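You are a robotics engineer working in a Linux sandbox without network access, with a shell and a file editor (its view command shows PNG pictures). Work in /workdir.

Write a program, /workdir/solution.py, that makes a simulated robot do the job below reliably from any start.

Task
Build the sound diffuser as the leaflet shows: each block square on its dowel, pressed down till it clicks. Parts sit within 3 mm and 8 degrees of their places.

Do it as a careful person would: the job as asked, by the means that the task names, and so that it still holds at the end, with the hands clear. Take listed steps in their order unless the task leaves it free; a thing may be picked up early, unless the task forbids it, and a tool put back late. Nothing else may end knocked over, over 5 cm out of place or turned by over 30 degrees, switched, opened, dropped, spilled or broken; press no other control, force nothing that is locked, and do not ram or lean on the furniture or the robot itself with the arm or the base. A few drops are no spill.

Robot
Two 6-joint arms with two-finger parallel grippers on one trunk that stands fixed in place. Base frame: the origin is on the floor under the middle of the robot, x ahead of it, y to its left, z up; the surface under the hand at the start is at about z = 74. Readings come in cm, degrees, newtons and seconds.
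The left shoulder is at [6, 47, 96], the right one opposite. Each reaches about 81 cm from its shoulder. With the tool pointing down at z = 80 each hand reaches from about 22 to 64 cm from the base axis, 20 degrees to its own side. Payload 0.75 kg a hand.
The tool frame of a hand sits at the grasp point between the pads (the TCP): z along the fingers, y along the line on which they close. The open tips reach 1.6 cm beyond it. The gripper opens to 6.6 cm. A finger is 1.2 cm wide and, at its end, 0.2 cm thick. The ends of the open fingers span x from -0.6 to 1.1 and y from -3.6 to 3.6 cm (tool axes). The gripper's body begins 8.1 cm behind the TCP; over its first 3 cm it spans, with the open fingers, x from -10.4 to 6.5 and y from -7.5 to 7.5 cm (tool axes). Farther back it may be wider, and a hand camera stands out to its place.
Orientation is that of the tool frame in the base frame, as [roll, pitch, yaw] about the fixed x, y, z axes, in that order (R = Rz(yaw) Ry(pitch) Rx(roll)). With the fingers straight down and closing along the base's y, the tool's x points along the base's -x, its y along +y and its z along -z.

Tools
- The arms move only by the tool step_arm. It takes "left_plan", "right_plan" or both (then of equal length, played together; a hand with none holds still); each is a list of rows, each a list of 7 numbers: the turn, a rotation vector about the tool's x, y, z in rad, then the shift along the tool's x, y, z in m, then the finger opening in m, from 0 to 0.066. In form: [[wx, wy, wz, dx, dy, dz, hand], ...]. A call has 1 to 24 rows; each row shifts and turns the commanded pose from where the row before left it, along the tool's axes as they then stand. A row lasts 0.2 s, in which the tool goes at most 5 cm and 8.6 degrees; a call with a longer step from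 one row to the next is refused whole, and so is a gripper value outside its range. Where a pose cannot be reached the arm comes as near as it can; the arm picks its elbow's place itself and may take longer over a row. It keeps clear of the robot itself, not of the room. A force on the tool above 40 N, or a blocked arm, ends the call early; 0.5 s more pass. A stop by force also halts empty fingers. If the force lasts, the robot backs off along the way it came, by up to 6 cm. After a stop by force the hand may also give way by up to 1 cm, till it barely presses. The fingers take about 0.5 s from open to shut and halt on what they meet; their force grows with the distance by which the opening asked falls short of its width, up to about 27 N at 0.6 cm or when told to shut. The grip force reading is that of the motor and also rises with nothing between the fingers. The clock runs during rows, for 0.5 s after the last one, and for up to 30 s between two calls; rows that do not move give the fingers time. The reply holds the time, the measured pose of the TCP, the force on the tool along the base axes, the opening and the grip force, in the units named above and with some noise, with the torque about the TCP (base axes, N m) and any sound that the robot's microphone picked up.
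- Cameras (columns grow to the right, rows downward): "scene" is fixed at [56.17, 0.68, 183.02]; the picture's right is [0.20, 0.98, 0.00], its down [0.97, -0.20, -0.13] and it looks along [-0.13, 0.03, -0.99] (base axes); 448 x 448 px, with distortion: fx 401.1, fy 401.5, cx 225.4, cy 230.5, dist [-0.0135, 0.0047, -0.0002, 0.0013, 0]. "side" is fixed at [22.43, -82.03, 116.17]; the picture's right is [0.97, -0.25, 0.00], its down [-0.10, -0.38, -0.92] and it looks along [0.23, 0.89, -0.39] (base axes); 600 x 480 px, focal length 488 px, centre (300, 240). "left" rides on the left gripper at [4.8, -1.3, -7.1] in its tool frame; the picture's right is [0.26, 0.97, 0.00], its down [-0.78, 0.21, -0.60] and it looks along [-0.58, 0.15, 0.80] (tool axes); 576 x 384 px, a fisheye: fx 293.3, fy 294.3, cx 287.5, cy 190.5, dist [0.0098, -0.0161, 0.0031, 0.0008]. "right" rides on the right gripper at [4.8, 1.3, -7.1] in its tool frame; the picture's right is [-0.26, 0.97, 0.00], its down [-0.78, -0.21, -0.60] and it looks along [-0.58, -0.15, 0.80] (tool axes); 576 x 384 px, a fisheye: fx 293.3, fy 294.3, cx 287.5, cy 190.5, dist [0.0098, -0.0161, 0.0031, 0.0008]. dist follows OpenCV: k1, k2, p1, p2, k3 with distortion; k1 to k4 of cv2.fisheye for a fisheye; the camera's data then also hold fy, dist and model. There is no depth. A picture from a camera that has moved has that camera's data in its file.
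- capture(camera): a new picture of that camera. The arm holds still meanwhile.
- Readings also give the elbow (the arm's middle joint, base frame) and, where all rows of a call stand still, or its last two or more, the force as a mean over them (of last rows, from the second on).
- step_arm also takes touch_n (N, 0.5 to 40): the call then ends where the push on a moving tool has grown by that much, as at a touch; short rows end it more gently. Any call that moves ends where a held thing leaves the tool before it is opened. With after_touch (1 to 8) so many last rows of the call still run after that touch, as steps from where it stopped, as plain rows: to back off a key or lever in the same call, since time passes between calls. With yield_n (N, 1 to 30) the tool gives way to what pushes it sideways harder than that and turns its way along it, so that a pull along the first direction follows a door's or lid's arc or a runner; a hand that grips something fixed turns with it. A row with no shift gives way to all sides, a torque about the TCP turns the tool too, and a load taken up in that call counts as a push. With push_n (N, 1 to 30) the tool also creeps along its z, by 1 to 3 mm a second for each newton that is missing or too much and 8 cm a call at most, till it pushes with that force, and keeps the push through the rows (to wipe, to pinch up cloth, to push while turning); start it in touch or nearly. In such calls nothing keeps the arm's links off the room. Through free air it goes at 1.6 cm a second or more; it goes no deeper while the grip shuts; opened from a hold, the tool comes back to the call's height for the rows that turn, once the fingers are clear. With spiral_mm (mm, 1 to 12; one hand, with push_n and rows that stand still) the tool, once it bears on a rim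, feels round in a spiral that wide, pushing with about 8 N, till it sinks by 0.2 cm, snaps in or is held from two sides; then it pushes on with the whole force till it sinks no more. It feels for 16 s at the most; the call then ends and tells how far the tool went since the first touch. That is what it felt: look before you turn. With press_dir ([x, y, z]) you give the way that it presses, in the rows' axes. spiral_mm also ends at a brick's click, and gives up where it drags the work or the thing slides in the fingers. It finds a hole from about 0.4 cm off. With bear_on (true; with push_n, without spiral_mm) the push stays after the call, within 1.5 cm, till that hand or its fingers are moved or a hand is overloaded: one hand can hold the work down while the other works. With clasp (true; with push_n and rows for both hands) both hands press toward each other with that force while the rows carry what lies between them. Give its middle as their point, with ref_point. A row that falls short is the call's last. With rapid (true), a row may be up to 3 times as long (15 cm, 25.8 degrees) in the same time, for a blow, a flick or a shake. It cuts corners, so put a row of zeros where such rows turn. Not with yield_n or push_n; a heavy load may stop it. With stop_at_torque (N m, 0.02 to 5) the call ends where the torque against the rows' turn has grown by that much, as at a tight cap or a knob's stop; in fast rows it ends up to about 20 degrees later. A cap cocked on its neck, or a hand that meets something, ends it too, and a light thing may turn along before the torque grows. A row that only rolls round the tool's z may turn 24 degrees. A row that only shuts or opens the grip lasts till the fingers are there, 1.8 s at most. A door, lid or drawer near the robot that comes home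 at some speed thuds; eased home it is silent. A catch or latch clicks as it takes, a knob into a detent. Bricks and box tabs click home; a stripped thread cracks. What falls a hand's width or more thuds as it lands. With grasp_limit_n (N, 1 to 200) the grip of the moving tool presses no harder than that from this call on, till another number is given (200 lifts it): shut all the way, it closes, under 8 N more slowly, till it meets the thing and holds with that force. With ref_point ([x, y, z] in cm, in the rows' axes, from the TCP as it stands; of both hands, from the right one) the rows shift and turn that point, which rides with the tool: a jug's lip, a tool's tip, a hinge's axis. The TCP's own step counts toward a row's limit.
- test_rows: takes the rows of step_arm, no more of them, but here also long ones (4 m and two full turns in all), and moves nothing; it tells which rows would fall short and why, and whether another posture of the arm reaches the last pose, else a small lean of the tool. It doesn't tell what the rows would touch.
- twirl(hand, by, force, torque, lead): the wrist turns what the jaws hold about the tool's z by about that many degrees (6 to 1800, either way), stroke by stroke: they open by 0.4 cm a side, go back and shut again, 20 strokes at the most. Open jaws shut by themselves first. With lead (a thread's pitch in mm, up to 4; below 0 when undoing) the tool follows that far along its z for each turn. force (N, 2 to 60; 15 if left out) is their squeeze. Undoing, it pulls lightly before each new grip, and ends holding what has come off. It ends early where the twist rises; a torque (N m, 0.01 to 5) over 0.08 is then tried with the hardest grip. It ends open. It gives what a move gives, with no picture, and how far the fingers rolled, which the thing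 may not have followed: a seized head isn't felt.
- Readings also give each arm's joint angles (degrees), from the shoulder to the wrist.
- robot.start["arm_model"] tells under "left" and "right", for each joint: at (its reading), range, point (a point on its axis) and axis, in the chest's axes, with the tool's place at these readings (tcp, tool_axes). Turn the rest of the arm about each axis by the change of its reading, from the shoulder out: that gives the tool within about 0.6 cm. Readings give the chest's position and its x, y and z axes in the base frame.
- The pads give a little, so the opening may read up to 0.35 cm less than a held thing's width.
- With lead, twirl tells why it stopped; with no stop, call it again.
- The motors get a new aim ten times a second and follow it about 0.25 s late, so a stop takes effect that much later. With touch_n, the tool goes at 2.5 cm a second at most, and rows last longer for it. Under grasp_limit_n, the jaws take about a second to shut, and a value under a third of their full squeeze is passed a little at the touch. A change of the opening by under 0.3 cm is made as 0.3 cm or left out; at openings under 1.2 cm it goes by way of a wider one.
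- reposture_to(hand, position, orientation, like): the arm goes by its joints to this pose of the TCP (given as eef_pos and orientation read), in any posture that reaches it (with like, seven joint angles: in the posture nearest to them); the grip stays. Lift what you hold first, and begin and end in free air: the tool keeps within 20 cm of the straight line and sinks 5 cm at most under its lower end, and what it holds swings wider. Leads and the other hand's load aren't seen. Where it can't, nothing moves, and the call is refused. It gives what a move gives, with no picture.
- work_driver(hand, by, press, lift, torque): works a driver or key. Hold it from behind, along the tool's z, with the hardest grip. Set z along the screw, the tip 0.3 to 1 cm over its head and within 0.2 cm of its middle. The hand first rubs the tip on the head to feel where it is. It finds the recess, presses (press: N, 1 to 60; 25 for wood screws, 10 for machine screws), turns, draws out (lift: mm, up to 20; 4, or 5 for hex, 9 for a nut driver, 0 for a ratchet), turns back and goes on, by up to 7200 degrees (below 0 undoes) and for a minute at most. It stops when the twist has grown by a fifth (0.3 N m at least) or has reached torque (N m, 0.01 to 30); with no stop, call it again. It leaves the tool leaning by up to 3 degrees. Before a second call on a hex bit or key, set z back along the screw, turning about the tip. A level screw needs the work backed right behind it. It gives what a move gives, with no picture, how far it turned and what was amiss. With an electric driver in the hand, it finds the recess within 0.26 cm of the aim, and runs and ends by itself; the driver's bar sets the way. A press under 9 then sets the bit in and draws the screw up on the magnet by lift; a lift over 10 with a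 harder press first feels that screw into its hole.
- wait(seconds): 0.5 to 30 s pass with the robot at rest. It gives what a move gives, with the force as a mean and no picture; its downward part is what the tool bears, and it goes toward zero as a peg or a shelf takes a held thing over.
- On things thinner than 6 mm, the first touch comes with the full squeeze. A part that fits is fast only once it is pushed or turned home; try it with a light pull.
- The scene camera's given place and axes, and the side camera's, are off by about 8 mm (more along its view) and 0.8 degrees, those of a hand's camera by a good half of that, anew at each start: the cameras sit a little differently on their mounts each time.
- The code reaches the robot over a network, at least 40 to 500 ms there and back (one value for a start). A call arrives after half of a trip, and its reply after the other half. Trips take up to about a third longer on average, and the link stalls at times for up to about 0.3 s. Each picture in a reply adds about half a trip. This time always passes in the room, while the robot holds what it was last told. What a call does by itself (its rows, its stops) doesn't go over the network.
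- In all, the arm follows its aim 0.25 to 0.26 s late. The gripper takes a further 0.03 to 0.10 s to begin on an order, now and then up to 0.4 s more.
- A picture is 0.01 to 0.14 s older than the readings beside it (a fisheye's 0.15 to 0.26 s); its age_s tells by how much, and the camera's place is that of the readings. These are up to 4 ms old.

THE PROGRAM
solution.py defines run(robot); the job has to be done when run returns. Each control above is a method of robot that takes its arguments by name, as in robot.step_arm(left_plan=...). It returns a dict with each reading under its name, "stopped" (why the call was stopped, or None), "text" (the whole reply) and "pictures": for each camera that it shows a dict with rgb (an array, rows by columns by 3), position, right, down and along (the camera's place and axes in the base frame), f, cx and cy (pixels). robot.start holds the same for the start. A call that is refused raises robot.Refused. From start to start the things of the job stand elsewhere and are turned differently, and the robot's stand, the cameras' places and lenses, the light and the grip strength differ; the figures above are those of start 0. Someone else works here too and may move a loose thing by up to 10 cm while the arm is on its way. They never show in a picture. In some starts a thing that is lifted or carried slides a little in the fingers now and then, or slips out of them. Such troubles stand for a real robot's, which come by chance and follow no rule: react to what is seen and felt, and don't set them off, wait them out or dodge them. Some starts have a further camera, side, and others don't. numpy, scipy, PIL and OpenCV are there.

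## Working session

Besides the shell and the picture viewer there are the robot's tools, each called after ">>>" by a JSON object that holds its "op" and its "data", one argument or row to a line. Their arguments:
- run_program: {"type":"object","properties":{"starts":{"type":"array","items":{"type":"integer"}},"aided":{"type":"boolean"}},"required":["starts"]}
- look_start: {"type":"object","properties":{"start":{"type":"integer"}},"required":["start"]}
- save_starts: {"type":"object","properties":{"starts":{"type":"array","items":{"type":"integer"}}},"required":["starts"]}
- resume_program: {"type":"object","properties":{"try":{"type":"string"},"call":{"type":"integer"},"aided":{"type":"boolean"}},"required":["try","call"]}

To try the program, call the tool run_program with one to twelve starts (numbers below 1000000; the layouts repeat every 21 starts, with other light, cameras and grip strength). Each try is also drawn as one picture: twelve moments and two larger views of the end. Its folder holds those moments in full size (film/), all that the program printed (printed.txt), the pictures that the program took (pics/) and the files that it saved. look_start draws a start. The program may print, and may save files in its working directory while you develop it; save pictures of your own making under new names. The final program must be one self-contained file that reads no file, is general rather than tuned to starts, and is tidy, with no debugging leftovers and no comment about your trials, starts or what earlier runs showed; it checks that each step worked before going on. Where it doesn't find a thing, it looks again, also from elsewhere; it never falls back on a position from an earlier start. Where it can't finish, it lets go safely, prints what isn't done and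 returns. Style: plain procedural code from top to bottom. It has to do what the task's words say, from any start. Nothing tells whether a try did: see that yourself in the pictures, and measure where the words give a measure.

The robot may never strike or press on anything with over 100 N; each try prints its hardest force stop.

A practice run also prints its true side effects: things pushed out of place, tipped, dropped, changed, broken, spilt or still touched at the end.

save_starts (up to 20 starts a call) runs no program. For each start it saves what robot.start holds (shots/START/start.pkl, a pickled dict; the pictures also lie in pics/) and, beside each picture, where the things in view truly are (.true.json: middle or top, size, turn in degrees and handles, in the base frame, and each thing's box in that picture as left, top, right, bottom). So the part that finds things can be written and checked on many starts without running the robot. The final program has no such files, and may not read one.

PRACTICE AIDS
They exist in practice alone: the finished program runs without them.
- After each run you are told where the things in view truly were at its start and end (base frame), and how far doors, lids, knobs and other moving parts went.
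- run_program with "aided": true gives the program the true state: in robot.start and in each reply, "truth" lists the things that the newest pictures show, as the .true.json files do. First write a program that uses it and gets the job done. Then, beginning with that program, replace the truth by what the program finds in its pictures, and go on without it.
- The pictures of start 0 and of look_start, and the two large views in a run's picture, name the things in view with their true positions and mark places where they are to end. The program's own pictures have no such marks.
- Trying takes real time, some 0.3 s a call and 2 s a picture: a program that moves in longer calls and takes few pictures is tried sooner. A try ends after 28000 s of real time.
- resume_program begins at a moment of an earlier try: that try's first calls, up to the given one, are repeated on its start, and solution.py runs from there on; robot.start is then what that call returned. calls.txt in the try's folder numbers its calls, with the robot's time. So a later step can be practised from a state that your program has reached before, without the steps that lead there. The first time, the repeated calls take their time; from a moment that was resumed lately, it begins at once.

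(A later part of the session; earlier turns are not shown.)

```bash
cd /workdir && cat src/d_vision.py src/e_motion.py
```

```text
# ---------------------------------------------------------------- pictures: colours

KINDS = ("other", "board", "cream", "orange", "teal", "brown")

# Lightness, redness and blueness (logarithms, against the table's grey) in light, glare and shade:
# kind, share, mean, spread.
COLOURS = (
    ("other", 1.0, (0.0, 0.0, 0.0), (0.15, 0.025, 0.03)),
    ("other", 0.6, (-0.35, 0.0, 0.01), (0.25, 0.025, 0.035)),
    ("other", 0.4, (0.08, -0.15, -0.08), (0.12, 0.035, 0.03)),
    ("other", 0.2, (-0.3, -0.15, -0.06), (0.2, 0.04, 0.04)),
    ("other", 0.5, (-1.1, 0.0, 0.07), (0.5, 0.05, 0.06)),
    ("other", 0.2, (0.45, 0.0, -0.06), (0.15, 0.018, 0.022)),
    ("other", 0.05, (-0.2, 0.0, -0.1), (0.8, 0.4, 0.4)),
    ("board", 1.0, (0.17, 0.17, -0.28), (0.18, 0.03, 0.06)),
    ("board", 0.3, (0.2, 0.11, -0.26), (0.08, 0.04, 0.04)),
    ("board", 0.25, (-0.2, 0.125, -0.14), (0.25, 0.02, 0.045)),
    ("board", 0.3, (-0.5, 0.22, -0.29), (0.3, 0.04, 0.09)),
    ("cream", 0.7, (0.44, 0.03, -0.18), (0.12, 0.035, 0.035)),
    ("cream", 0.4, (0.36, -0.08, -0.07), (0.08, 0.04, 0.08)),
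    ("cream", 0.4, (-0.3, 0.09, -0.19), (0.3, 0.03, 0.035)),
    ("orange", 1.0, (-0.11, 0.48, -0.42), (0.2, 0.07, 0.1)),
    ("orange", 0.4, (0.03, 0.36, -0.34), (0.12, 0.05, 0.07)),
    ("orange", 0.2, (-0.5, 0.44, -0.23), (0.35, 0.045, 0.06)),
    ("orange", 0.7, (-0.9, 0.56, -0.49), (0.3, 0.07, 0.13)),
    ("teal", 1.0, (0.06, -0.55, 0.02), (0.22, 0.12, 0.035)),
    ("teal", 0.7, (-0.7, -0.55, 0.04), (0.3, 0.13, 0.04)),
    ("brown", 1.0, (-0.5, 0.22, -0.02), (0.2, 0.05, 0.04)),
    ("brown", 0.7, (-1.25, 0.26, -0.03), (0.28, 0.055, 0.05)),
)


def tones(rgb):
    v = np.log(rgb.astype(np.float32) + 6)
    return np.stack([v[..., 1], v[..., 0] - v[..., 1], v[..., 2] - v[..., 1]], -1)


def table_tone(pic, cam):
    """The grey of the table top: the commonest dull colour where the table must be."""
    h, w = pic["rgb"].shape[:2]
    uv = np.stack(np.meshgrid(np.arange(2, w, 4), np.arange(2, h, 4)), -1).reshape(-1, 2)
    d = rays(pic, uv.astype(float)) @ cam[:3, :3].T
    P = cam[:3, 3] + d * ((TABLE - cam[2, 3]) / np.minimum(d[:, 2:], -1e-3))
    c = tones(cv2.blur(pic["rgb"], (3, 3)))[uv[:, 1], uv[:, 0]]
    dull = (c[:, 0] > 4.2) & (abs(c[:, 1] - 0.06) < 0.14) & (abs(c[:, 2] + 0.1) < 0.2)
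    inside = dull & (abs(P[:, 0] - 44) < 17) & (abs(P[:, 1] - 12) < 36)
    c = c[inside] if inside.sum() > 50 else c[dull]
    some = c[::max(1, len(c) // 300)]
    close = (np.abs(some[:, None] - c[None]) < (0.25, 0.025, 0.03)).all(-1)
    return np.median(c[close[close.sum(1).argmax()]], 0)


def classify(rgb, grey):
    """For each pixel, how likely it shows each of KINDS; where red is overexposed, it may be redder than it looks."""
    t, clipped = tones(rgb) - np.float32(grey), rgb[..., 0] > 246
    t[..., 2] -= 0.08 * t[..., 0]
    p = np.full(t.shape[:2] + (len(KINDS),), 1e-6, np.float32)
    for kind, share, mean, width in COLOURS:
        z = (t - np.float32(mean)) / np.float32(width)
        z[clipped, 1] = np.maximum(z[clipped, 1] + 0.7, 0)
        weight = np.where(clipped, width[1] / 0.05, 1).astype(np.float32) * np.float32(share / np.prod(width))
        p[..., KINDS.index(kind)] += weight / (1 + np.einsum("ijk,ijk->ij", z, z) / 8) ** 5.5
    return p / p.sum(-1, keepdims=True)


def finger_mask(pic, mount, opening):
    mask = np.zeros(pic["rgb"].shape[:2], np.uint8)
    share = np.linspace(0, 1, 5)[:, None, None, None]
    for side in (-1, 1):
        for piece in FINGER:
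            P = on_finger(piece, side, opening)
            P = (P[:, None] * share + P[None] * (1 - share)).reshape(-1, 3)
            cv2.fillConvexPoly(mask, cv2.convexHull(np.int32(project(pic, apply(inv(mount), P)).round())), 1)
    v, u = np.indices(mask.shape)
    mask[np.hypot(u - pic["cx"], v - pic["cy"]) > 1.04 * pic["f"]] = 1
    return cv2.dilate(mask, np.ones((5, 5), np.uint8))


def make_view(pic, rig, mount, grey, opening=None):
    """A picture with the pose of what carries the camera (rig) and the camera's place on it (mount)."""
    h, w = pic["rgb"].shape[:2]
    step = 2 if opening is None else 3
    mask = np.zeros((h, w), np.uint8) if opening is None else finger_mask(pic, mount, opening)
    soft = np.sqrt(cv2.GaussianBlur(pic["rgb"].astype(np.float32), (0, 0), 0.6) + 4)
    return {"pic": pic, "rig": rig, "mount": mount, "mask": mask, "soft": soft,
            "kinds": classify(cv2.GaussianBlur(pic["rgb"].astype(np.float32), (0, 0), 0.7), grey),
            "light": np.log(soft[..., 1] ** 2 + 2) - grey[0], "step": step,
            "grid": np.stack(np.meshgrid(np.arange(0.0, w, step), np.arange(0.0, h, step)), -1)}


def eye_of(view):
    return (view["rig"] @ view["mount"])[:3, 3]


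def hide(view, P, margin):
    """Mask what the hull of these points covers."""
    hull = cv2.convexHull(np.int32(pixels(view, P).clip(-3000, 3000).round()))
    cv2.fillConvexPoly(view["mask"], hull, 1)
    cv2.polylines(view["mask"], [hull], True, 1, 2 * margin + 1)


def pixels(view, P):
    return project(view["pic"], apply(inv(view["rig"] @ view["mount"]), P))


def in_sight(view, uv, margin=2):
    h, w = view["mask"].shape
    ok = (uv[..., 0] >= margin) & (uv[..., 0] < w - 1 - margin) & (uv[..., 1] >= margin) & (uv[..., 1] < h - 1 - margin)
    u, v = np.clip(uv[..., 0] + 0.5, 0, w - 1).astype(int), np.clip(uv[..., 1] + 0.5, 0, h - 1).astype(int)
    return ok & (view["mask"][v, u] == 0)


def sample(image, uv):
    flat = uv.reshape(-1, 2).astype(np.float32)
    n = len(flat)
    grid = np.zeros((n // 512 + 1, 512, 2), np.float32)
    grid.reshape(-1, 2)[:n] = flat
    layers = image.reshape(image.shape[:2] + (-1,))
    out = [cv2.remap(np.ascontiguousarray(layers[..., i:i + 3]), grid, None, cv2.INTER_LINEAR,
                     borderMode=cv2.BORDER_REPLICATE).reshape(grid.shape[0] * 512, -1)[:n]
           for i in range(0, layers.shape[2], 3)]
    return np.concatenate(out, 1).reshape(uv.shape[:-1] + image.shape[2:])


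def trace(view, uv, bodies):
    """What the model shows at these pixels: the points hit and their bodies."""
    cam = view["rig"] @ view["mount"]
    d = rays(view["pic"], uv) @ cam[:3, :3].T
    t, index = cast(cam[:3, 3], d, bodies)
    return cam[:3, 3] + d * t[:, None], index


def kind_numbers(bodies):
    return np.array([KINDS.index(b["kind"]) if b["kind"] in KINDS else 0 for b in bodies] + [0])


# ---------------------------------------------------------------- pictures: fitting the model's edges

def box_edges(view, body, spacing):
    """Points along a box's edges that face the camera: place, direction, outward direction, whether outline."""
    eye = apply(inv(body["T"]), eye_of(view))
    half, out = body["half"], []
    for a in range(3):
        i, j = (a + 1) % 3, (a + 2) % 3
        for si in (-1, 1):
            for sj in (-1, 1):
                lean = np.array([si * eye[i] - half[i], sj * eye[j] - half[j]])
                if lean.max() <= 0:
                    continue
                mid = np.zeros(3)
                mid[i], mid[j] = si * half[i], sj * half[j]
                scale = view["pic"]["f"] / np.linalg.norm(eye - mid)
                thin = lean / np.linalg.norm(eye - mid) * 2 * half[[j, i]] * scale
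                if thin.min() > 0 and thin.min() < 3:
                    continue
                n = int(np.clip(2 * half[a] * scale / spacing, 2, 40))
                P = mid + np.outer((np.arange(n) + 0.5) / n * 1.8 - 0.9, np.eye(3)[a] * half[a])
                outward = np.sign(mid)
                out.append(np.c_[P, np.tile(np.r_[np.eye(3)[a], outward, lean.min() <= 0], (n, 1))])
    return np.concatenate(out) if out else np.zeros((0, 10))


def dowel_edges(view, board):
    eye = apply(inv(board["T"]), eye_of(view))
    out = []
    for cell in CELLS:
        foot = dowel_foot(cell)
        if view["pic"]["f"] * DOWEL_RADIUS / np.linalg.norm(eye - foot) < 2.5:
            continue
        toward = np.arctan2(*(eye - foot)[1::-1])
        for a in toward + np.arange(8) * np.pi / 4:
            n = np.array([np.cos(a), np.sin(a), 0])
            out.append(np.r_[foot + DOWEL_RADIUS * n + DOWEL_HEIGHT * EZ, np.cross(EZ, n), n, 2])
        if np.hypot(*(eye - foot)[:2]) > 0.45 * eye[2]:
            for a in (toward - np.pi / 2, toward + np.pi / 2):
                n = np.array([np.cos(a), np.sin(a), 0])
                out += [np.r_[foot + DOWEL_RADIUS * n + z * DOWEL_HEIGHT * EZ, EZ, n, 3] for z in (0.35, 0.7)]
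    return np.array(out).reshape(-1, 10)


def visible_edges(view, bodies, chosen, spacing):
    """The chosen bodies' edge points that nothing hides, with the kinds expected on their two sides."""
    cam = view["rig"] @ view["mount"]
    local, owner = [np.zeros((0, 10))], []
    for i in chosen:
        e = box_edges(view, bodies[i], spacing)
        if bodies[i]["kind"] == "board":
            e = np.r_[e, dowel_edges(view, bodies[i])]
        local.append(e)
        owner += [i] * len(e)
    local, owner = np.concatenate(local), np.array(owner, int)
    T = np.array([b["T"] for b in bodies])[owner]
    P = np.einsum("nij,nj->ni", T[:, :3, :3], local[:, :3]) + T[:, :3, 3]
    uv = pixels(view, P)
    keep = in_sight(view, uv, 3) & ((P - cam[:3, 3]) @ cam[:3, 2] > 1)
    local, owner, T, P, uv = local[keep], owner[keep], T[keep], P[keep], uv[keep]
    along = unit(pixels(view, P + 0.01 * np.einsum("nij,nj->ni", T[:, :3, :3], local[:, 3:6])) - uv)
    normal = along[:, ::-1] * [1, -1]
    outward = pixels(view, P + 0.01 * np.einsum("nij,nj->ni", T[:, :3, :3], local[:, 6:9])) - uv
    normal *= np.where((outward * normal).sum(1) < 0, -1, 1)[:, None]
    distance = np.linalg.norm(P - cam[:3, 3], axis=1)
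    keep = np.ones(len(P), bool)
    behind = []
    for step in (-2.5, 0.0, 2.5):
        Q, index = trace(view, uv + step * normal, bodies)
        nearer = np.linalg.norm(Q - cam[:3, 3], axis=1) < distance - 0.25
        keep &= ~(nearer & (index != owner) & (index >= 0)) & in_sight(view, uv + step * normal)
        behind.append(index)
    kinds = kind_numbers(bodies)
    edges = {"local": local[:, :3], "type": local[:, 9], "owner": owner, "uv": uv, "normal": normal,
             "inside": kinds[owner], "outside": kinds[behind[2]], "clear": (behind[2] < 0) | (behind[2] == owner)}
    return {k: v[keep] for k, v in edges.items()}


def edge_strengths(view, edges, reach):
    """How much each place along an edge point's normal looks like that edge."""
    steps = np.arange(-reach - 3, reach + 4)
    line = edges["uv"][:, None] + steps[None, :, None] * edges["normal"][:, None]
    side = edges["normal"][:, None, ::-1] * [1, -1] * np.where(edges["type"] < 2, 1.3, 0.5)[:, None, None]
    colour = sample(view["soft"], np.stack([line - side, line, line + side])).mean(0)
    change = colour[:, 4:-2] - colour[:, 2:-4]
    light = change.mean(-1)
    strength = np.sqrt(light ** 2 + 6 * ((change - light[..., None]) ** 2).mean(-1))
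    kinds = sample(view["kinds"], line)
    board, cream = kinds[..., 1].copy(), kinds[..., 2].copy()
    kinds[..., 1] += cream * np.where(edges["outside"] == 2, 0.4, 0.8)[:, None]
    kinds[..., 2] += board * np.where(edges["outside"] == 1, 0.55, 0.8)[:, None]
    own = np.take_along_axis(kinds, edges["inside"][:, None, None], 2)[..., 0]
    inner, outer = np.maximum(own[:, :-6], own[:, 1:-5]), np.minimum(own[:, 6:], own[:, 5:-1])
    outline = ((edges["type"] == 1) & (edges["outside"] != edges["inside"]))[:, None]
    likely = np.where(outline, (0.1 + inner) * (1.1 - outer), (0.1 + inner) * (0.1 + np.maximum(own[:, 6:], own[:, 5:-1])))
    likely = np.where((edges["type"] == 3)[:, None] & (light < 0), 0, likely)
    seen = in_sight(view, line)
    return strength, likely * (seen[:, :-6] & seen[:, 3:-3] & seen[:, 6:])


def find_edges(view, edges, reach):
    """The offset of the best picture edge along each normal, and a weight for it."""
    strength, likely = edge_strengths(view, edges, reach + 1)
    peak = (strength[:, 1:-1] >= strength[:, :-2]) & (strength[:, 1:-1] > strength[:, 2:])
    steps = np.arange(-reach, reach + 1)
    quality = peak * likely[:, 1:-1] * strength[:, 1:-1] ** 2 / (strength[:, 1:-1] ** 2 + 0.5 ** 2)
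    k = (quality * np.sqrt(strength[:, 1:-1]) * np.exp(-(steps / reach) ** 2)).argmax(1)
    n = np.arange(len(k))
    a, b, c = strength[n, k], strength[n, k + 1], strength[n, k + 2]
    return steps[k] + np.clip(0.5 * (a - c) / np.minimum(a - 2 * b + c, -1e-6), -0.5, 0.5), np.minimum(quality[n, k], 1)


def spread(shift, turn):
    """Covariance of a pose from its spreads (cm and degrees; one number or three each)."""
    return np.diag(np.r_[np.ones(3) * shift, np.ones(3) * turn * RAD] ** 2 + 1e-10)


def fit(view, bodies, free, prior, reaches=(10, 7, 5, 3, 2, 2), start=None):
    """Move the rig and the free bodies (their indices) till the model's edges lie on the picture's.

    The prior is the covariance of their nudges. Returns the picture's pull on the nudges, its information
    matrix, and for each body how many edge points were in sight and how many were found."""
    rig0, poses0 = view["rig"], [bodies[i]["T"] for i in free]
    y, pull, told, tally = np.zeros(len(prior)), np.zeros(len(prior)), np.zeros(prior.shape), np.zeros((len(bodies), 2))
    if start is not None:
        y[:6] = gap(rig0, start)
    slot = np.zeros(len(bodies), int)
    slot[free] = np.arange(len(free))

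    def settle():
        view["rig"] = nudged(rig0, y[:6])
        for k, i in enumerate(free):
            bodies[i]["T"] = nudged(poses0[k], y[6 + 6 * k:12 + 6 * k])

    settle()
    for reach in reaches:
        edges = visible_edges(view, bodies, free, 6)
        owner, normal = edges["owner"], edges["normal"]
        if len(owner) == 0:
            break
        offset, weight = find_edges(view, edges, reach)
        goal = edges["uv"] + offset[:, None] * normal
        weight *= np.where(edges["type"] == 0, 0.5, 1.0)
        for _ in range(3):
            T = np.array([b["T"] for b in bodies])[owner]
            P = np.einsum("nij,nj->ni", T[:, :3, :3], edges["local"]) + T[:, :3, 3]
            uv = pixels(view, P + 1e-3 * np.r_[np.zeros((1, 3)), np.eye(3)][:, None])
            miss, g = ((goal - uv[0]) * normal).sum(1), ((uv[1:] - uv[0]) * normal).sum(2).T / 1e-3
            J = np.zeros((len(P), len(free) + 1, 6))
            J[:, 0] = -np.c_[g, np.cross(P - view["rig"][:3, 3], g)]
            J[np.arange(len(P)), slot[owner] + 1] = np.c_[g, np.cross(P - T[:, :3, 3], g)]
            J = J.reshape(len(P), -1)
            w = weight / (1 + (miss / (0.3 * reach)) ** 2) / max(1.1, reach / 3) ** 2
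            told = J.T @ (J * w[:, None])
            pull = np.linalg.solve(np.eye(len(y)) + told @ prior, J.T @ (w * miss) + told @ y)
            y = prior @ pull
            settle()
        good = (abs(miss) < 1.2) & (weight > 0.1)
        tally = np.stack([np.bincount(owner, None, len(bodies)), np.bincount(owner, good, len(bodies))], 1)
        view["edges"] = (uv[0], goal, good)  #dbg
    return pull, told, tally


def rough_rig(view, bodies, cov, rounds=5):
    """The rig's pose at which the model's colours best cover the picture's, by a shrinking random search."""
    rng = np.random.default_rng(0)
    h, w = view["mask"].shape
    step = 8 if view["pic"].get("model") == "fisheye" else 4
    uv = np.stack(np.meshgrid(np.arange(2, w, step), np.arange(2, h, step)), -1).reshape(-1, 2).astype(float)
    rig0, best = view["rig"], np.zeros(6)
    cov = cov + 1e-10 * np.eye(6)
    root, info = np.linalg.cholesky(cov), np.linalg.inv(cov)
    gain = np.log((view["kinds"] + 0.1) / (view["kinds"][..., :1] + 0.1)) * (1 - view["mask"][..., None].astype(np.float32))
    for k in range(rounds):
        P, index = trace(dict(view, rig=nudged(rig0, best)), uv, bodies)
        kind = kind_numbers(bodies)[index]
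        P, kind = P[kind > 0], kind[kind > 0]
        if len(P) < 5:
            break
        share = np.where(kind == 1, 0.4, 1.0)
        smooth = cv2.blur(gain, (1 + 2 * max(0, 4 - k),) * 2)
        tries = best + np.r_[np.zeros((1, 6)), rng.normal(size=(120, 6)) @ root.T * 0.55 ** k]
        cams = np.array([inv(nudged(rig0, d) @ view["mount"]) for d in tries])
        at = project(view["pic"], P @ cams[:, :3, :3].transpose(0, 2, 1) + cams[:, None, :3, 3]).round().astype(int)
        value = smooth[at[..., 1].clip(0, h - 1), at[..., 0].clip(0, w - 1), kind] @ share
        best = tries[np.argmax(value - 2 * np.einsum("ni,ij,nj->n", tries, info, tries))]
    return nudged(rig0, best)


def find_mount(pics, mount, opening):
    """The hand camera's true place, from where the two fingertips show in pictures of different ground."""
    light = cv2.GaussianBlur(np.max([p["rgb"].max(-1) for p in pics], 0).astype(np.float32), (0, 0), 0.7)
    light = cv2.resize(light, None, fx=4, fy=4, interpolation=cv2.INTER_LINEAR)
    pic, A, b = pics[0], [np.eye(3) * 0.03], [mount[:3, 3] * 0.03]
    for side in (-1, 1):
        tip = on_finger(TIP, side, opening)
        uv = project(pic, apply(inv(mount), tip))
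        ahead = unit(project(pic, apply(inv(mount), tip + [0.2, -0.15 * side, 1])) - uv)
        corner = np.maximum(np.int32((uv - 70) * 4), 0)
        patch = light[corner[1]:corner[1] + 560, corner[0]:corner[0] + 560]
        low, high = np.percentile(patch, (4, 70))
        dark = cv2.morphologyEx(np.uint8(patch < low + min(0.4 * (high - low), 45)), cv2.MORPH_OPEN, np.ones((5, 5)))
        _, label, stats, _ = cv2.connectedComponentsWithStats(dark)
        if len(stats) < 2:
            return mount
        v, u = np.nonzero(label == 1 + stats[1:, cv2.CC_STAT_AREA].argmax())
        found = (np.c_[u, v] + corner + 0.5) / 4 - 0.5
        found = found[np.argsort(found @ ahead)[-6:]].mean(0) + 1.5 * ahead
        DBG.setdefault('tips', []).append(found)  #dbg
        d = mount[:3, :3] @ rays(pic, found)
        A.append(np.eye(3) - np.outer(d, d))
        b.append(A[-1] @ tip)
    place = np.linalg.lstsq(np.concatenate(A), np.concatenate(b), rcond=None)[0]
    return frame(mount[:3, :3], place) if np.linalg.norm(place - mount[:3, 3]) < 3 else mount


# ---------------------------------------------------------------- moving an arm

STIFFNESS = np.array([100, 255, 400, 60, 120, 50.0])
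FRICTION = np.array([0.18, 1.22, 0.41, 0.18, 0.22, 0.30]) * RAD
DROOP = np.array([0.05, 0.60, -0.20, 0.0, 0.20, 0.05]) * RAD
WIDE_OPEN = 6.6


class Setback(Exception):
    """A step did not work out; the job goes on from a new look at things."""


def take_arm(robot, hand):
    arm = learn_arm(robot.start, hand)
    T = read_pose(robot.start, hand)
    arm.update(robot=robot, aim=T, q=inverse(arm, T), sense=np.zeros(6), flaws=np.zeros(len(FLAWS)),
               friction=FRICTION, droop=DROOP, opening=WIDE_OPEN, width=WIDE_OPEN, force=np.zeros(3),
               held=None, clicks=0, way=0.0, in_step=True,
               nominal_mount=inv(T) @ camera_pose(robot.start["pictures"][hand]))
    arm["mount"] = arm["nominal_mount"]
    return arm


def note_pose(arm, T):
    q = inverse(arm, T)
    arm["sense"] = np.clip(arm["sense"] + (q - arm["q"]) / (0.3 * RAD), -1, 1)
    arm["way"] += np.abs(q - arm["q"]).max()
    arm["q"] = q


def note_reply(arm, reply):
    hand = arm["name"]
    note_pose(arm, read_pose(reply, hand))
    arm["width"], arm["force"] = reply[hand + "_opening"], np.array(reply[hand + "_contact_force"])
    heard = [line for line in reply["text"].split("\n") if line.startswith("heard")]
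    arm["clicks"] += any("snap" in line or "click" in line for line in heard)
    DBG['clock'] = reply['clock']  #dbg
    if heard: say('      %s' % heard)  #dbg


def send(arm, poses, **options):
    """Command these tool poses, a row each or more where they lie too far apart."""
    rows = []
    for goal in poses:
        first, way = arm["aim"], gap(arm["aim"], goal)
        n = int(max(np.linalg.norm(way[:3]) / 4.8, np.linalg.norm(way[3:]) / (8.3 * RAD))) + 1
        for k in range(1, n + 1):
            pose = nudged(first, way * k / n)
            step = inv(arm["aim"]) @ pose
            rows.append(np.r_[rotvec(step[:3, :3]), step[:3, 3] / 100, min(arm["opening"] / 100, 0.066)].tolist())
            arm["aim"] = pose
    for k in range(0, len(rows), 24):
        reply = arm["robot"].step_arm(**{arm["name"] + "_plan": rows[k:k + 24]}, **options)
        note_reply(arm, reply)
        if reply["stopped"] or "out of reach" in reply["text"]:
            say('      STOP', [x for x in reply['text'].split('\n') if not x.startswith(('left_', 'right_', 'chest'))])  #dbg
            arm["aim"], arm["in_step"] = read_pose(reply, arm["name"]), False
            if not options:
                raise Setback("the %s arm was stopped" % arm["name"])


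def follow(arm, path, rest=0, learn=True):
    """Take the joints along a path, each aimed past its friction on the side to which it goes."""
    path = np.array(path)
    side = np.clip(np.diff(np.r_[[arm["q"]], path], axis=0) / (0.01 * RAD), -1, 1)
    side *= np.clip(np.abs(path - arm["q"]).max(0) / (0.05 * RAD), 0, 1)
    moved = np.abs(path[-1] - (path[-3] if len(path) > 2 else arm["q"])) > 0.1 * RAD
    aims = list(forward(arm, path - arm["droop"] + arm["friction"] * side))
    send(arm, aims + aims[-1:] * rest)
    dump(what='follow', hand=arm['name'], goal=path[-1], q=arm['q'], side=side[-1], moved=moved, droop=arm['droop'], friction=arm['friction'], learn=learn, n=len(path))  #dbg
    if learn:
        miss = np.clip(arm["q"] - path[-1], -0.8 * RAD, 0.8 * RAD) * moved
        arm["droop"] = DROOP + np.clip(arm["droop"] + 0.45 * miss - DROOP, -1.5 * RAD, 1.5 * RAD)
        arm["friction"] = np.clip(arm["friction"] - 0.08 * miss * side[-1], 0.5 * FRICTION, 1.6 * FRICTION)


def paced(arm, corners, pace):
    """Rows along straight lines through these postures, slower at the two ends."""
    corners = np.array(corners)
    share = np.linspace(0, len(corners) - 1, 40 * (len(corners) - 1) + 1)
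    dense = np.stack([np.interp(share, np.arange(len(corners)), c) for c in corners.T], 1)
    T = forward(arm, dense)
    shift = np.linalg.norm(np.diff(T[:, :3, 3], axis=0), axis=1)
    turn = np.linalg.norm(np.diff(T[:, :3, :3], axis=0), axis=(1, 2)) / np.sqrt(2)
    cost = np.max([shift / pace, turn / (7.5 * RAD), np.abs(np.diff(dense, axis=0)).max(1) / (9 * RAD)], 0)
    cost = np.r_[0, np.cumsum(cost + 1e-9)]
    n = int(cost[-1] + 0.6) + 2
    speed = np.minimum(1, np.minimum((np.arange(n) + 1) * 0.5, (n - np.arange(n)) ** 2 * 0.2))
    return np.stack([np.interp(np.cumsum(speed) / speed.sum() * cost[-1], cost, c) for c in dense.T], 1)


def line(arm, A, B, spacing=1.0):
    """Postures along the straight way from the true pose A to B, without the first."""
    way = gap(A, B)
    n = int(max(np.linalg.norm(way[:3]) / spacing, np.linalg.norm(way[3:]) / (4 * RAD))) + 1
    return np.array([joints_for(arm, nudged(A, way * k / n)) for k in range(1, n + 1)])


def glide(arm, T, pace=1.0, rest=0, learn=True):
    path = line(arm, true_pose(arm), T, pace)
    if room(arm, path).min() < -4:
        raise Setback("a pose is out of the %s arm's reach" % arm["name"])
    if pace > 0.7:
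        before = path[-2] if len(path) > 1 else arm["q"]
        path = np.r_[path[:-1], [0.3 * before + 0.7 * path[-1]], path[-1:]]
    follow(arm, path, rest, learn)


def set_fingers(arm, opening):
    arm["opening"] = opening
    send(arm, [arm["aim"]])


def bear_down(arm, newtons):
    """From where the tool bears on something, aim the soft joints so that it presses straight down."""
    lever = -jacobian(arm, arm["q"])[2] / 100
    aim = arm["q"] - arm["droop"] + newtons * lever / STIFFNESS + arm["friction"] * np.clip(lever * 20, -1, 1)
    now = inverse(arm, arm["aim"])
    send(arm, forward(arm, np.array([(now + aim) / 2, aim, aim])))


def ease_off(arm):
    send(arm, [forward(arm, arm["q"] - arm["droop"])] * 2)


def get_in_step(arm):
    """After a stop, give the robot a whole pose again, so that the rows start from a known one."""
    T = forward(arm, arm["q"] - arm["droop"])
    angles = Rotation.from_matrix(T[:3, :3]).as_euler("xyz", degrees=True)
    try:
        reply = arm["robot"].reposture_to(hand=arm["name"], position=T[:3, 3].tolist(), orientation=angles.tolist(),
                                          like=np.insert(arm["q"] / RAD, 2, 0).tolist())
    except arm["robot"].Refused:
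        return
    note_reply(arm, reply)
    arm["aim"], arm["in_step"] = read_pose(reply, arm["name"]) if reply["stopped"] else T, not reply["stopped"]
```

```bash
cd /workdir && cat src/f_find.py src/g_map.py
```

```text
# ---------------------------------------------------------------- pictures: finding things

def coarse(view, image):
    return image[::view["step"], ::view["step"]]


def index_map(view, bodies):
    """Which body the model shows at each point of the view's grid (-1: none)."""
    return trace(view, view["grid"].reshape(-1, 2), bodies)[1].reshape(view["grid"].shape[:2])


def row_sums(view, gain):
    return np.pad(np.cumsum(gain * (coarse(view, view["mask"]) == 0), 1), ((1, 1), (1, 0))).astype(np.float32)


def covered(view, sums, T, half):
    """The sum of a gain (given by its row sums) inside a box's outline, for many poses T of the box."""
    P = (CORNERS * half) @ T[:, :3, :3].transpose(0, 2, 1) + T[:, None, :3, 3]
    uv = (pixels(view, P) / view["step"] + [0.5, 1]).astype(np.float32)
    top, bottom = uv[..., 1].min(1), uv[..., 1].max(1)
    v = top[:, None] + (bottom - top)[:, None] * np.linspace(1 / 24, 23 / 24, 12, dtype=np.float32)
    first, way = uv[:, None, RIDGES[:, 0]], uv[:, None, RIDGES[:, 1]] - uv[:, None, RIDGES[:, 0]]
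    share = (v[..., None] - first[..., 1]) / (way[..., 1] + 1e-6)
    u, on = first[..., 0] + share * way[..., 0], abs(share - 0.5) <= 0.5
    left, right = np.where(on, u, 1e4).min(-1), np.where(on, u, -1e4).max(-1)
    inside = sample(sums, np.stack([right, v], -1)) - sample(sums, np.stack([left, v], -1))
    return inside.mean(1) * (bottom - top)


def on_table(tries):
    return frames(rz(tries[..., 2]), tries * [1, 1, 0])


def best_cover(parts, tries, size, poses=on_table):
    """The pose at which boxes (view, row sums, offset, half size) cover most gain, by a shrinking search."""
    rng = np.random.default_rng(0)
    for k in range(7):
        T = poses(tries)
        value = sum(covered(view, sums, T @ offset, half) for view, sums, offset, half in parts)
        elite = tries[np.argsort(-value)[:14 - 2 * k]]
        tries = np.r_[elite, (elite + rng.normal(size=(24,) + elite.shape) * size * 0.62 ** k).reshape(-1, len(size))]
    return T[value.argmax()], value.max()


def find_leaflet(views):
    """The leaflet, by the pattern of its coloured figures on white paper."""
    parts = []
    for view in views:
        coloured = (1 - coarse(view, view["kinds"])[..., 0]) * (coarse(view, view["light"]) < 0.27)
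        paper = np.clip(coarse(view, view["light"]) / 0.2, -1, 1) * (1 - coloured)
        figures, sheet = row_sums(view, 2 * coloured - 0.4 - 0.5 * paper), row_sums(view, 0.3 * paper - coloured)
        parts += [(view, figures, on_leaflet(u, v), np.array([0, w, h])) for u, v, w, h in FIGURES]
        parts.append((view, sheet, on_leaflet(0, LEAFLET_HALF[2]), LEAFLET_HALF))
    tries = np.stack(np.meshgrid(np.arange(52, 75, 2.5), np.arange(-20, 31, 2.5), [-0.15, 0, 0.15]), -1).reshape(-1, 3)
    foot = best_cover(parts, tries, np.array([1.3, 1.3, 0.07]))[0]
    return {"kind": "leaflet", "foot": foot, "T": foot @ on_leaflet(0, LEAFLET_HALF[2]), "half": LEAFLET_HALF}


def own_colour(view, kind):
    kinds = coarse(view, view["kinds"])
    return kinds[..., KINDS.index(kind)] + (0.8 * kinds[..., 2] if kind == "board" else 0)


def colour_tally(view, bodies, shown):
    """For each body, how many grid points where it should show have its colour, and how many the background's."""
    tally, kinds = np.zeros((len(bodies), 2)), coarse(view, view["kinds"])
    inner = (cv2.erode(shown.astype(np.int16), np.ones((2, 2))) == shown) & (coarse(view, view["mask"]) == 0)
    for i, body in enumerate(bodies):
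        if body["kind"] in KINDS:
            here = inner & (shown == i)
            own = own_colour(view, "board" if body["kind"] == "cream" else body["kind"])[here] > 0.25
            other = kinds[here][:, 0] + kinds[here][:, 1] * (body["kind"] != "orange") > 0.5
            tally[i] = own.sum(), (~own & other).sum()
    return tally


def polish(view, bodies, group):
    """Fit new bodies, as one rigid group, to the picture's edges; how well they then agree with it (0 to 1)."""
    model, mine = bodies + group, list(range(len(bodies), len(bodies) + len(group)))
    lever = np.concatenate([np.zeros((6, 6))] + [carried(group[0], body) for body in group])
    edges = fit(dict(view), model, mine, lever @ on_level(0.5, 6) @ lever.T, (5, 3, 2, 2))[2][mine].sum(0)
    own, wrong = colour_tally(view, model, index_map(view, model))[mine].sum(0)
    whole = cv2.contourArea(cv2.convexHull(np.float32(pixels(view, corners(group[0])) / view["step"])))
    if own < 0.35 * whole or wrong > 0.12 * own or edges[0] < 6:
        return 0.0
    return edges[1] / edges[0]


def carried(leader, body):
    """How a nudge of the leader nudges a body that is fast on it."""
    M = np.eye(6)
    M[:3, 3:] = np.cross(np.eye(3), body["T"][:3, 3] - leader["T"][:3, 3]).T
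    return M


def on_level(shift, turn):
    return spread([shift, shift, 0], [0, 0, turn])


def stray_patches(view, bodies, kind):
    """Patches of this kind's colour over the table that no body explains (as points), and the gain for new bodies."""
    shown = index_map(view, bodies)
    alike = (kind, "leaflet", "board") if kind == "cream" else (kind, "leaflet")
    taken = np.array([body["kind"] in alike for body in bodies] + [False])[shown]
    taken = cv2.dilate(np.uint8(taken), np.ones((3, 3))) > 0
    kinds, own = coarse(view, view["kinds"]), own_colour(view, kind)
    against = kinds[..., 0] + kinds[..., 1] * (kind != "board")
    gain = np.where(taken, -0.1 - against * (shown < 0), own - against - 0.1 * (1 - own))
    eye, d = eye_of(view), rays(view["pic"], view["grid"]) @ (view["rig"] @ view["mount"])[:3, :3].T
    far = (TABLE + 2 - eye[2]) / np.minimum(d[..., 2], -1e-3)
    P = eye + d * far[..., None]
    stray = (own > 0.5) & ~taken & (coarse(view, view["mask"]) == 0) & (abs(P[..., 0] - 52) < 31) & (abs(P[..., 1]) < 66)
    count, label = cv2.connectedComponents(cv2.morphologyEx(np.uint8(stray), cv2.MORPH_OPEN, np.ones((2, 2))))
    area = np.bincount(label.ravel(), ((far * view["step"] / view["pic"]["f"]) ** 2).ravel(), count)
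    least = 90 if kind == "board" else 6
    return [d[label == k] for k in np.argsort(-area) if k and area[k] > least and (label == k).sum() > 12], gain


def seeds(view, patch, height, count=500):
    """Random places (x, y, yaw) at this height along a patch's rays."""
    rng, eye = np.random.default_rng(0), eye_of(view)
    d = patch[rng.integers(len(patch), size=count)]
    return np.c_[(eye + d * (height - eye[2]) / d[:, 2:])[:, :2], rng.uniform(-np.pi, np.pi, count)]


def find_block(view, bodies, kind):
    """A block of this kind that the bodies don't explain yet, or None."""
    patches, gain = stray_patches(view, bodies, kind)
    sums = row_sums(view, gain)
    for patch in patches[:5]:
        found = []
        for posture in ("stands", "lies"):
            block = make_block(kind, resting(kind, posture))
            T, value = best_cover([(view, sums, block["T"], block["half"])], seeds(view, patch, block["T"][2, 3]),
                                  np.array([0.6, 0.6, 0.2]))
            block["T"] = T @ block["T"]
            found.append((max(value, 0) * (1.2 if (kind, posture) == ("cream", "stands") else 1), block))
        rated = [(polish(view, bodies, [block]), value, block) for value, block in found
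                 if value > 0.8 * max(found[0][0], found[1][0])]
        say('        try', kind, [(round(a, 2), round(b), c['T'][:3, 3]) for a, b, c in rated])  #dbg
        rated = [entry for entry in rated if entry[0] > 0.5]
        if rated:
            return max(rated, key=lambda entry: (entry[0] + 0.5) * entry[1])[2]["T"]
    return None


def find_board(view, bodies, group):
    """The board's pose, or None; the group is the board and the blocks on it, as they stood last."""
    offsets = [resting("cream", "stands") @ frame(None, EZ * (BOARD_THICK - LENGTH["cream"]) / 2)]
    offsets += [offsets[0] @ inv(group[0]["T"]) @ body["T"] for body in group[1:]]
    strays = {body["kind"]: stray_patches(view, bodies, body["kind"]) for body in group}
    patches = [patch for kind in strays for patch in strays[kind][0]]
    if not patches:
        return None
    parts = [(view, row_sums(view, strays[body["kind"]][1]), offset, body["half"]) for body, offset in zip(group, offsets)]
    T = best_cover(parts, seeds(view, np.concatenate(patches), TABLE + 2, 1500), np.array([1.5, 1.5, 0.15]))[0]
    moved = [dict(body, T=T @ offset) for body, offset in zip(group, offsets)]
    return moved[0]["T"] if polish(view, bodies, moved) > 0.55 else None


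def unevenness(view, bodies, T, half):
    """How much the brightness varies over a square patch, and how many pixels deep it shows; None if hidden."""
    g = np.linspace(-half, half, 18)
    P = apply(T, np.stack(np.meshgrid(g, g, [0]), -1).reshape(-1, 3))
    uv, eye = pixels(view, P), eye_of(view)
    way = eye - T[:3, 3]
    depth = 2 * half * view["pic"]["f"] * (way @ T[:3, 2]) / (way @ way)
    if depth < 3 or not in_sight(view, uv).all():
        return None
    if (cast(eye, unit(P[::7] - eye), bodies)[0] < np.linalg.norm(P[::7] - eye, axis=1) - 0.3).any():
        return None
    light = np.log(sample(view["soft"] ** 2, uv).sum(-1)).reshape(6, 3, 6, 3).mean((1, 3)).ravel()
    plane = np.c_[np.ones(36), np.indices((6, 6)).reshape(2, -1).T]
    return (light - plane @ np.linalg.lstsq(plane, light, rcond=None)[0]).std(), depth


def end_face(block, end):
    return block["T"] @ frame(ry((1 - end) * np.pi / 2), EZ * end * block["half"][2])


def hole_evidence(view, bodies, block):
    """Above zero if the ends look as the block's frame says: the top smooth, the other end drilled."""
    evidence = 0.0
    for end in (-1, 1):
        seen = unevenness(view, bodies, end_face(block, end), 1.25)
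        if seen:
            evidence -= end * np.clip(np.log(seen[0] / 0.075) / 0.35, -1, 1) * np.clip((seen[1] - 6) / 8, 0, 1)
    return evidence


def dowel_evidence(view, bodies, board):
    """For each quarter turn of the board's frame, above zero if the plan's bare cell then looks bare."""
    bare = [(r, c) for r in range(4) for c in range(4) if not PLAN[r][c]][0]
    evidence = np.zeros(4)
    for k in range(4):
        seen = unevenness(view, bodies, board["T"] @ frame(rz(k * np.pi / 2)) @ frame(None, dowel_foot(bare) + 0.5 * EZ), 0.9)
        if seen:
            evidence[k] = np.clip(np.log(0.028 / seen[0]) / 0.5, -1, 1) * np.clip((seen[1] - 3) / 8, 0, 1)
    return evidence


# ---------------------------------------------------------------- the map: a Kalman filter over cameras, arms and things

GRID_STEP = 0.25
GRID = np.stack(np.meshgrid(np.arange(10, 92, GRID_STEP), np.arange(-76, 76, GRID_STEP), indexing="ij"), -1)


def make_world(robot):
    """A thing's state is "lost", "loose", "held" or "seated"; a lost one keeps the place where it was last."""
    arms = [take_arm(robot, hand) for hand in HANDS]
    things = [make_board(None)] + [make_block(PLAN[r][c], None) for r, c in CELLS]
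    scene = {"name": "scene", "T": camera_pose(robot.start["pictures"]["scene"])}
    parts = [spread(0.9, 0.9)] + [np.diag(FLAWS ** 2)] * 2 + [np.zeros((6, 6))] * len(things)
    parts[0][:3, :3] += 6 * np.outer(scene["T"][:3, 2], scene["T"][:3, 2])
    first = 0
    for owner, part in zip([scene] + arms + things, parts):
        owner["slot"] = slice(first, first + len(part))
        first += len(part)
    for number, thing in enumerate(things):
        thing.update(number=number, state="lost", hole=0.0, cell=None, bare=np.zeros(4), sought=False, askew=False,
                     home=False, pressed=0)
    return {"robot": robot, "arms": arms, "scene": scene, "board": things[0], "things": things, "leaflet": None,
            "busy": None, "cov": block_diag(*parts), "ground": np.zeros(GRID.shape[:2]), "rng": np.random.default_rng(0)}


def known(world):
    return [thing for thing in world["things"] if thing["state"] in ("loose", "seated")]


def on_board(world):
    return [world["board"]] + [thing for thing in world["things"] if thing["cell"]]


def put(world, thing, T, cov):
    """Enter a thing at a new place, about which nothing else tells."""
    thing["T"], thing["state"] = T, "seated" if thing["cell"] else "loose"
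    world["cov"][thing["slot"]] = world["cov"][:, thing["slot"]] = 0
    world["cov"][thing["slot"], thing["slot"]] = cov


def stir(world, group, cov):
    """Allow for these things having moved as one."""
    lever = np.zeros((len(world["cov"]), 6))
    for thing in group:
        lever[thing["slot"]] = carried(group[0], thing)
    world["cov"] += lever @ cov @ lever.T


def put_on_board(world, block, cell, T):
    board, cov = world["board"], world["cov"]
    block["cell"] = cell
    put(world, block, T, 0)
    cov[block["slot"]] = carried(board, block) @ cov[board["slot"]]
    cov[:, block["slot"]] = cov[:, board["slot"]] @ carried(board, block).T
    cov[block["slot"], block["slot"]] += on_level(0.05, 2)


def age_arm(world, arm):
    """Forget the part of the arm's error that held only near its earlier posture."""
    keep, rest = np.exp(-arm["way"] / (25 * RAD) - 0.03), slice(arm["slot"].stop - 6, arm["slot"].stop)
    world["cov"][rest] *= keep
    world["cov"][:, rest] *= keep
    world["cov"][rest, rest] += (1 - keep ** 2) * np.diag(FLAWS[30:] ** 2)
    world["cov"][arm["slot"], arm["slot"]] += np.diag(FLAWS ** 2) * 1e-4 * min(arm["way"], 1)
    arm["flaws"], arm["way"] = np.r_[arm["flaws"][:30], keep * arm["flaws"][30:]], 0.0


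def arm_hulls(arm, q):
    """Groups of points whose hulls cover the arm."""
    elbow, wrist, T = links(arm, q + joint_error(arm, q, arm["flaws"]))
    return [np.r_[a + 4.5 * CORNERS, b + 4.5 * CORNERS] for a, b in ((arm["shoulder"], elbow), (elbow, wrist))] \
        + [apply(T, hand_points(WIDE_OPEN))]


def open_view(world, source, pic):
    """The view of a picture as the map expects it, and how its rig's pose depends on the filter's state."""
    if source["name"] == "scene":
        source["grey"] = table_tone(pic, source["T"])
        view = make_view(pic, source["T"], np.eye(4), source["grey"])
        for arm in world["arms"]:
            for hull in arm_hulls(arm, arm["q"]):
                hide(view, hull, 7)
        return view, np.eye(6)
    note_pose(source, camera_pose(pic) @ inv(source["nominal_mount"]))
    age_arm(world, source)
    rig = true_pose(source)
    source["grey"] = table_tone(pic, rig @ source["mount"])
    slope = [gap(rig, true_pose(source, None, source["flaws"] + d)) / 1e-5 for d in 1e-5 * np.eye(len(FLAWS))]
    return make_view(pic, rig, source["mount"], source["grey"], source["width"]), np.array(slope).T


def scenery(world):
    return [world["leaflet"]] if world["leaflet"] else []


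def match(world, source, view, slope, start):
    """Fit the known things and the rig to a view without changing the map."""
    things = known(world)
    A = np.zeros((6 + 6 * len(things), len(world["cov"])))
    A[:6, source["slot"]] = slope
    for k, thing in enumerate(things):
        A[6 + 6 * k:12 + 6 * k, thing["slot"]] = np.eye(6)
    prior = A @ world["cov"] @ A.T + block_diag(spread(0.01, 0.03), *[spread(0.015, 0.1)] * len(things))
    view, model = dict(view), [dict(thing) for thing in things] + scenery(world)
    if not things:
        return {"view": view, "model": model, "wrong": [], "right": [], "vague": []}
    if start is None and np.trace(prior[:3, :3]) + 600 * np.trace(prior[3:6, 3:6]) > 0.4 and source["name"] != "scene":
        start = rough_rig(view, model, 1.5 * prior[:6, :6])
    reaches = (4, 3, 2, 2) if source["name"] == "scene" else (12, 8, 5, 3, 2, 2)
    pull, told, edges = fit(view, model, list(range(len(things))), prior, reaches, start)
    own, other = colour_tally(view, model, index_map(view, model)).T
    wrong = (other > 0.25 * own + 15) & (edges[:, 1] < 0.85 * edges[:, 0] + 3) | (edges[:, 1] < 0.4 * edges[:, 0] - 3)
    right = ~wrong & (own > 12) & (edges[:, 1] > 0.5 * edges[:, 0] + 1)
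    view['tally'] = (things, edges, own, other)  #dbg
    vague = ~wrong & (edges[:, 1] < 0.75 * edges[:, 0] - 2)
    result = {"view": view, "model": model, "A": A, "prior": prior, "pull": pull, "told": told}
    for name, verdict in (("wrong", wrong), ("right", right), ("vague", vague)):
        result[name] = [thing["number"] for thing, holds in zip(things, verdict) if holds]
    return result


def commit(world, result):
    gain, told = world["cov"] @ result["A"].T, result["told"]
    change = gain @ result["pull"]
    cov = world["cov"] - gain @ np.linalg.solve(np.eye(len(told)) + told @ result["prior"], told) @ gain.T
    world["cov"] = (cov + cov.T) / 2
    for arm in world["arms"]:
        arm["flaws"] = arm["flaws"] + change[arm["slot"]]
    for thing in [world["scene"]] + world["things"]:
        if thing["T"] is not None:
            thing["T"] = nudged(thing["T"], change[thing["slot"]])


def find_lost(world, view, model):
    """Enter those lost things that the view shows; tells whether there were any."""
    model, board, any_found = list(model), world["board"], False
    if board["state"] == "lost":
        group = on_board(world)
        T = find_board(view, model, group)
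        if T is not None:
            offsets = [np.eye(4)] + [inv(board["T"]) @ block["T"] for block in group[1:]]
            board["bare"] = board["bare"] * (len(group) > 1)
            for thing, offset in zip(group, offsets):
                put(world, thing, T @ offset, on_level(0.05, 2))
            stir(world, group, on_level(2.5, 6))
            model, any_found = model + [dict(thing) for thing in group], True
    for kind in LENGTH:
        while True:
            lost = [t for t in world["things"] if t["kind"] == kind and t["state"] == "lost" and not t["cell"]]
            T = find_block(view, model, kind) if lost else None
            if T is None:
                break
            block = min(lost, key=lambda t: 30 if t["T"] is None else np.linalg.norm(t["T"][:3, 3] - T[:3, 3]))
            block["hole"], any_found = 0.0, True
            put(world, block, T, on_level(2.5, 10))
            model.append(dict(block))
    return any_found


def read_details(world, source, result):
    """Gather what a fitted view tells about holes, the board's bare cell and free ground."""
    view, model, board = result["view"], result["model"], world["board"]
    for thing, fitted in zip(known(world), model):
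        if thing["number"] not in result["right"] or thing["cell"]:
            continue
        if thing is board:
            board["bare"] = board["bare"] + dowel_evidence(view, model, fitted) * (len(on_board(world)) == 1)
            turns = int(board["bare"].argmax())
            board["T"], board["bare"] = board["T"] @ frame(rz(turns * np.pi / 2)), np.roll(board["bare"], -turns)
        elif source["name"] != "scene":
            thing["hole"] = min(thing["hole"] + hole_evidence(view, model, fitted), 2.5)
            if thing["hole"] < 0:
                thing["T"], thing["hole"] = thing["T"] @ frame(ry(np.pi)), -thing["hole"]
    uv = pixels(view, np.dstack([GRID, np.full(GRID.shape[:2], TABLE)])[::2, ::2])
    plain = (view["kinds"][..., 0] > 0.5) & (abs(view["light"] + 0.15) < 0.5)
    hidden = cv2.dilate(np.uint8(index_map(view, model) >= 0), np.ones((5, 5)))
    near = np.linalg.norm(GRID[::2, ::2] - eye_of(view)[:2], axis=-1) < 1.6 * (eye_of(view)[2] - TABLE)
    seen = in_sight(view, uv) & near & (sample(hidden, uv / view["step"]) == 0)
    vote = (seen * (2 * sample(np.float32(plain), uv) - 1.1)).repeat(2, 0).repeat(2, 1)
    world["ground"] = np.clip(world["ground"] + vote, -3, 3)
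    for thing in known(world):
        cv2.fillConvexPoly(world["ground"], footprint(thing, 2.5), 3)


def footprint(body, margin):
    """The grid cells round a body as seen from above."""
    P = corners(dict(body, half=body["half"] + margin))
    return cv2.convexHull(np.int32(((P[:, :2] - GRID[0, 0]) / GRID_STEP).round()[:, ::-1]))


def held_by_colour(world, view, block, hold):
    """The held block's pose, slid and turned between the pads, at which it covers most of its colour."""
    sums, pivot = row_sums(view, 2 * own_colour(view, block["kind"]) - 1), view["rig"] @ frame(None, PAD)
    offset, tries = frame(None, -PAD) @ hold, world["rng"].normal(size=(800, 3)) * [0.8, 0.8, 0.3]
    return best_cover([(view, sums, offset, block["half"])], tries, np.array([0.3, 0.3, 0.1]),
                      lambda t: pivot @ frames(ry(t[:, 2]), t[:, [0, 2, 1]] * [1, 0, 1]))[0] @ offset


def fit_held(world, arm, view):
    """Find how the held block sits in the fingers, and mask it; tells whether it is there."""
    block, rig = arm["held"], view["rig"]
    hold = block["hold"]
    if block["askew"]:
        hide(view, outline(dict(block, T=rig @ hold, half=block["half"] + 0.7)), 4)
        view['held'] = (0, 0, 0, None)  #dbg
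        return False
    across = hold[:3, np.abs(hold[1, :3]).argmax()]
    hold = frame(rot(np.cross(across * np.sign(across[1]), EY)) @ hold[:3, :3], hold[:3, 3] * [1, 0, 1])
    axes = block_diag(rig[:3, :3], rig[:3, :3])
    prior = block_diag(np.zeros((6, 6)), axes @ spread([0.25, 0.04, 0.25], [0.6, 3, 0.6]) @ axes.T)
    best, others = (0.5, None), [dict(thing) for thing in known(world)]
    for slide in (0.0, 0.7, 1.4, None):
        start = rig @ hold if slide is not None else held_by_colour(world, view, block, hold)
        model = others + [dict(block, T=shifted(start, -(slide or 0) * rig[:3, :3] @ (rig[2, :3] * [1, 0, 1])))]
        sought, found = fit(view, model, [len(others)], prior, (14, 10, 7, 4, 3, 2, 2))[2][-1]
        own, other = colour_tally(view, model[-1:], index_map(view, model[-1:]))[0]
        say('        held', slide, sought, found, own, other)  #dbg
        support = found / (sought + 10) * (other < 0.1 * own)
        if support > best[0]:
            best = (support + 0.05, inv(rig) @ model[-1]["T"])
            view['held'] = ((sought, found), own, other, view.get('edges'))  #dbg
        if support > 0.72:
            break
    view.setdefault('held', ((sought, found), own, other, view.get('edges')))  #dbg
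    if best[1] is not None:
        block["hold"] = best[1]
    hide(view, outline(dict(block, T=rig @ block["hold"])), 4)
    return best[1] is not None


def digest(world, source, pic):
    """Correct the map by a picture; things that are not where it has them are sought anew."""
    snapshot(world, source, pic)  #dbg
    view, slope = open_view(world, source, pic)
    if world["leaflet"] is None:
        world["leaflet"] = find_leaflet([view])
    if source.get("held"):
        source["held"]["seen"] = fit_held(world, source, view)
    for thing in known(world):
        stir(world, on_board(world) if thing is world["board"] else [thing], on_level(0.015, 0.08))
    result = match(world, source, view, slope, None)
    group = {thing["number"] for thing in on_board(world)}
    if len(set(result["wrong"]) - group) > max(2, len(result["right"])) and source["name"] != "scene":
        say('      RIG DOUBT', len(result['wrong']), len(result['right']))  #dbg
        world["cov"][source["slot"], source["slot"]] += 0.3 * np.diag(FLAWS ** 2)
        result = match(world, source, view, slope, None)
    gone, vague = set(result["wrong"]) - group, set(result["vague"]) - group
    if len(group & set(result["wrong"])) > len(group & set(result["right"])):
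        gone |= group
    if result['wrong']: say('      WRONG', [(t['kind'], t['cell'], t['T'][:3, 3], e, o, x) for t, e, o, x in zip(*result['view']['tally']) if t['number'] in result['wrong']])  #dbg
    for number in gone:
        world["things"][number]["state"] = "lost"
    for number in vague:
        stir(world, [world["things"][number]], on_level(0.4, 8))
    if gone or vague:
        result = match(world, source, view, slope, None)
    if find_lost(world, result["view"], result["model"]):
        result = match(world, source, view, slope, result["view"]["rig"])
    if "pull" in result:
        commit(world, result)
    read_details(world, source, result)
    report(world, source, result)  #dbg
    return result


def look(world, source):
    reply = world["robot"].capture(camera=source["name"])
    DBG['truth'] = reply.get('truth')  #dbg
    return digest(world, source, reply["pictures"][source["name"]])
```

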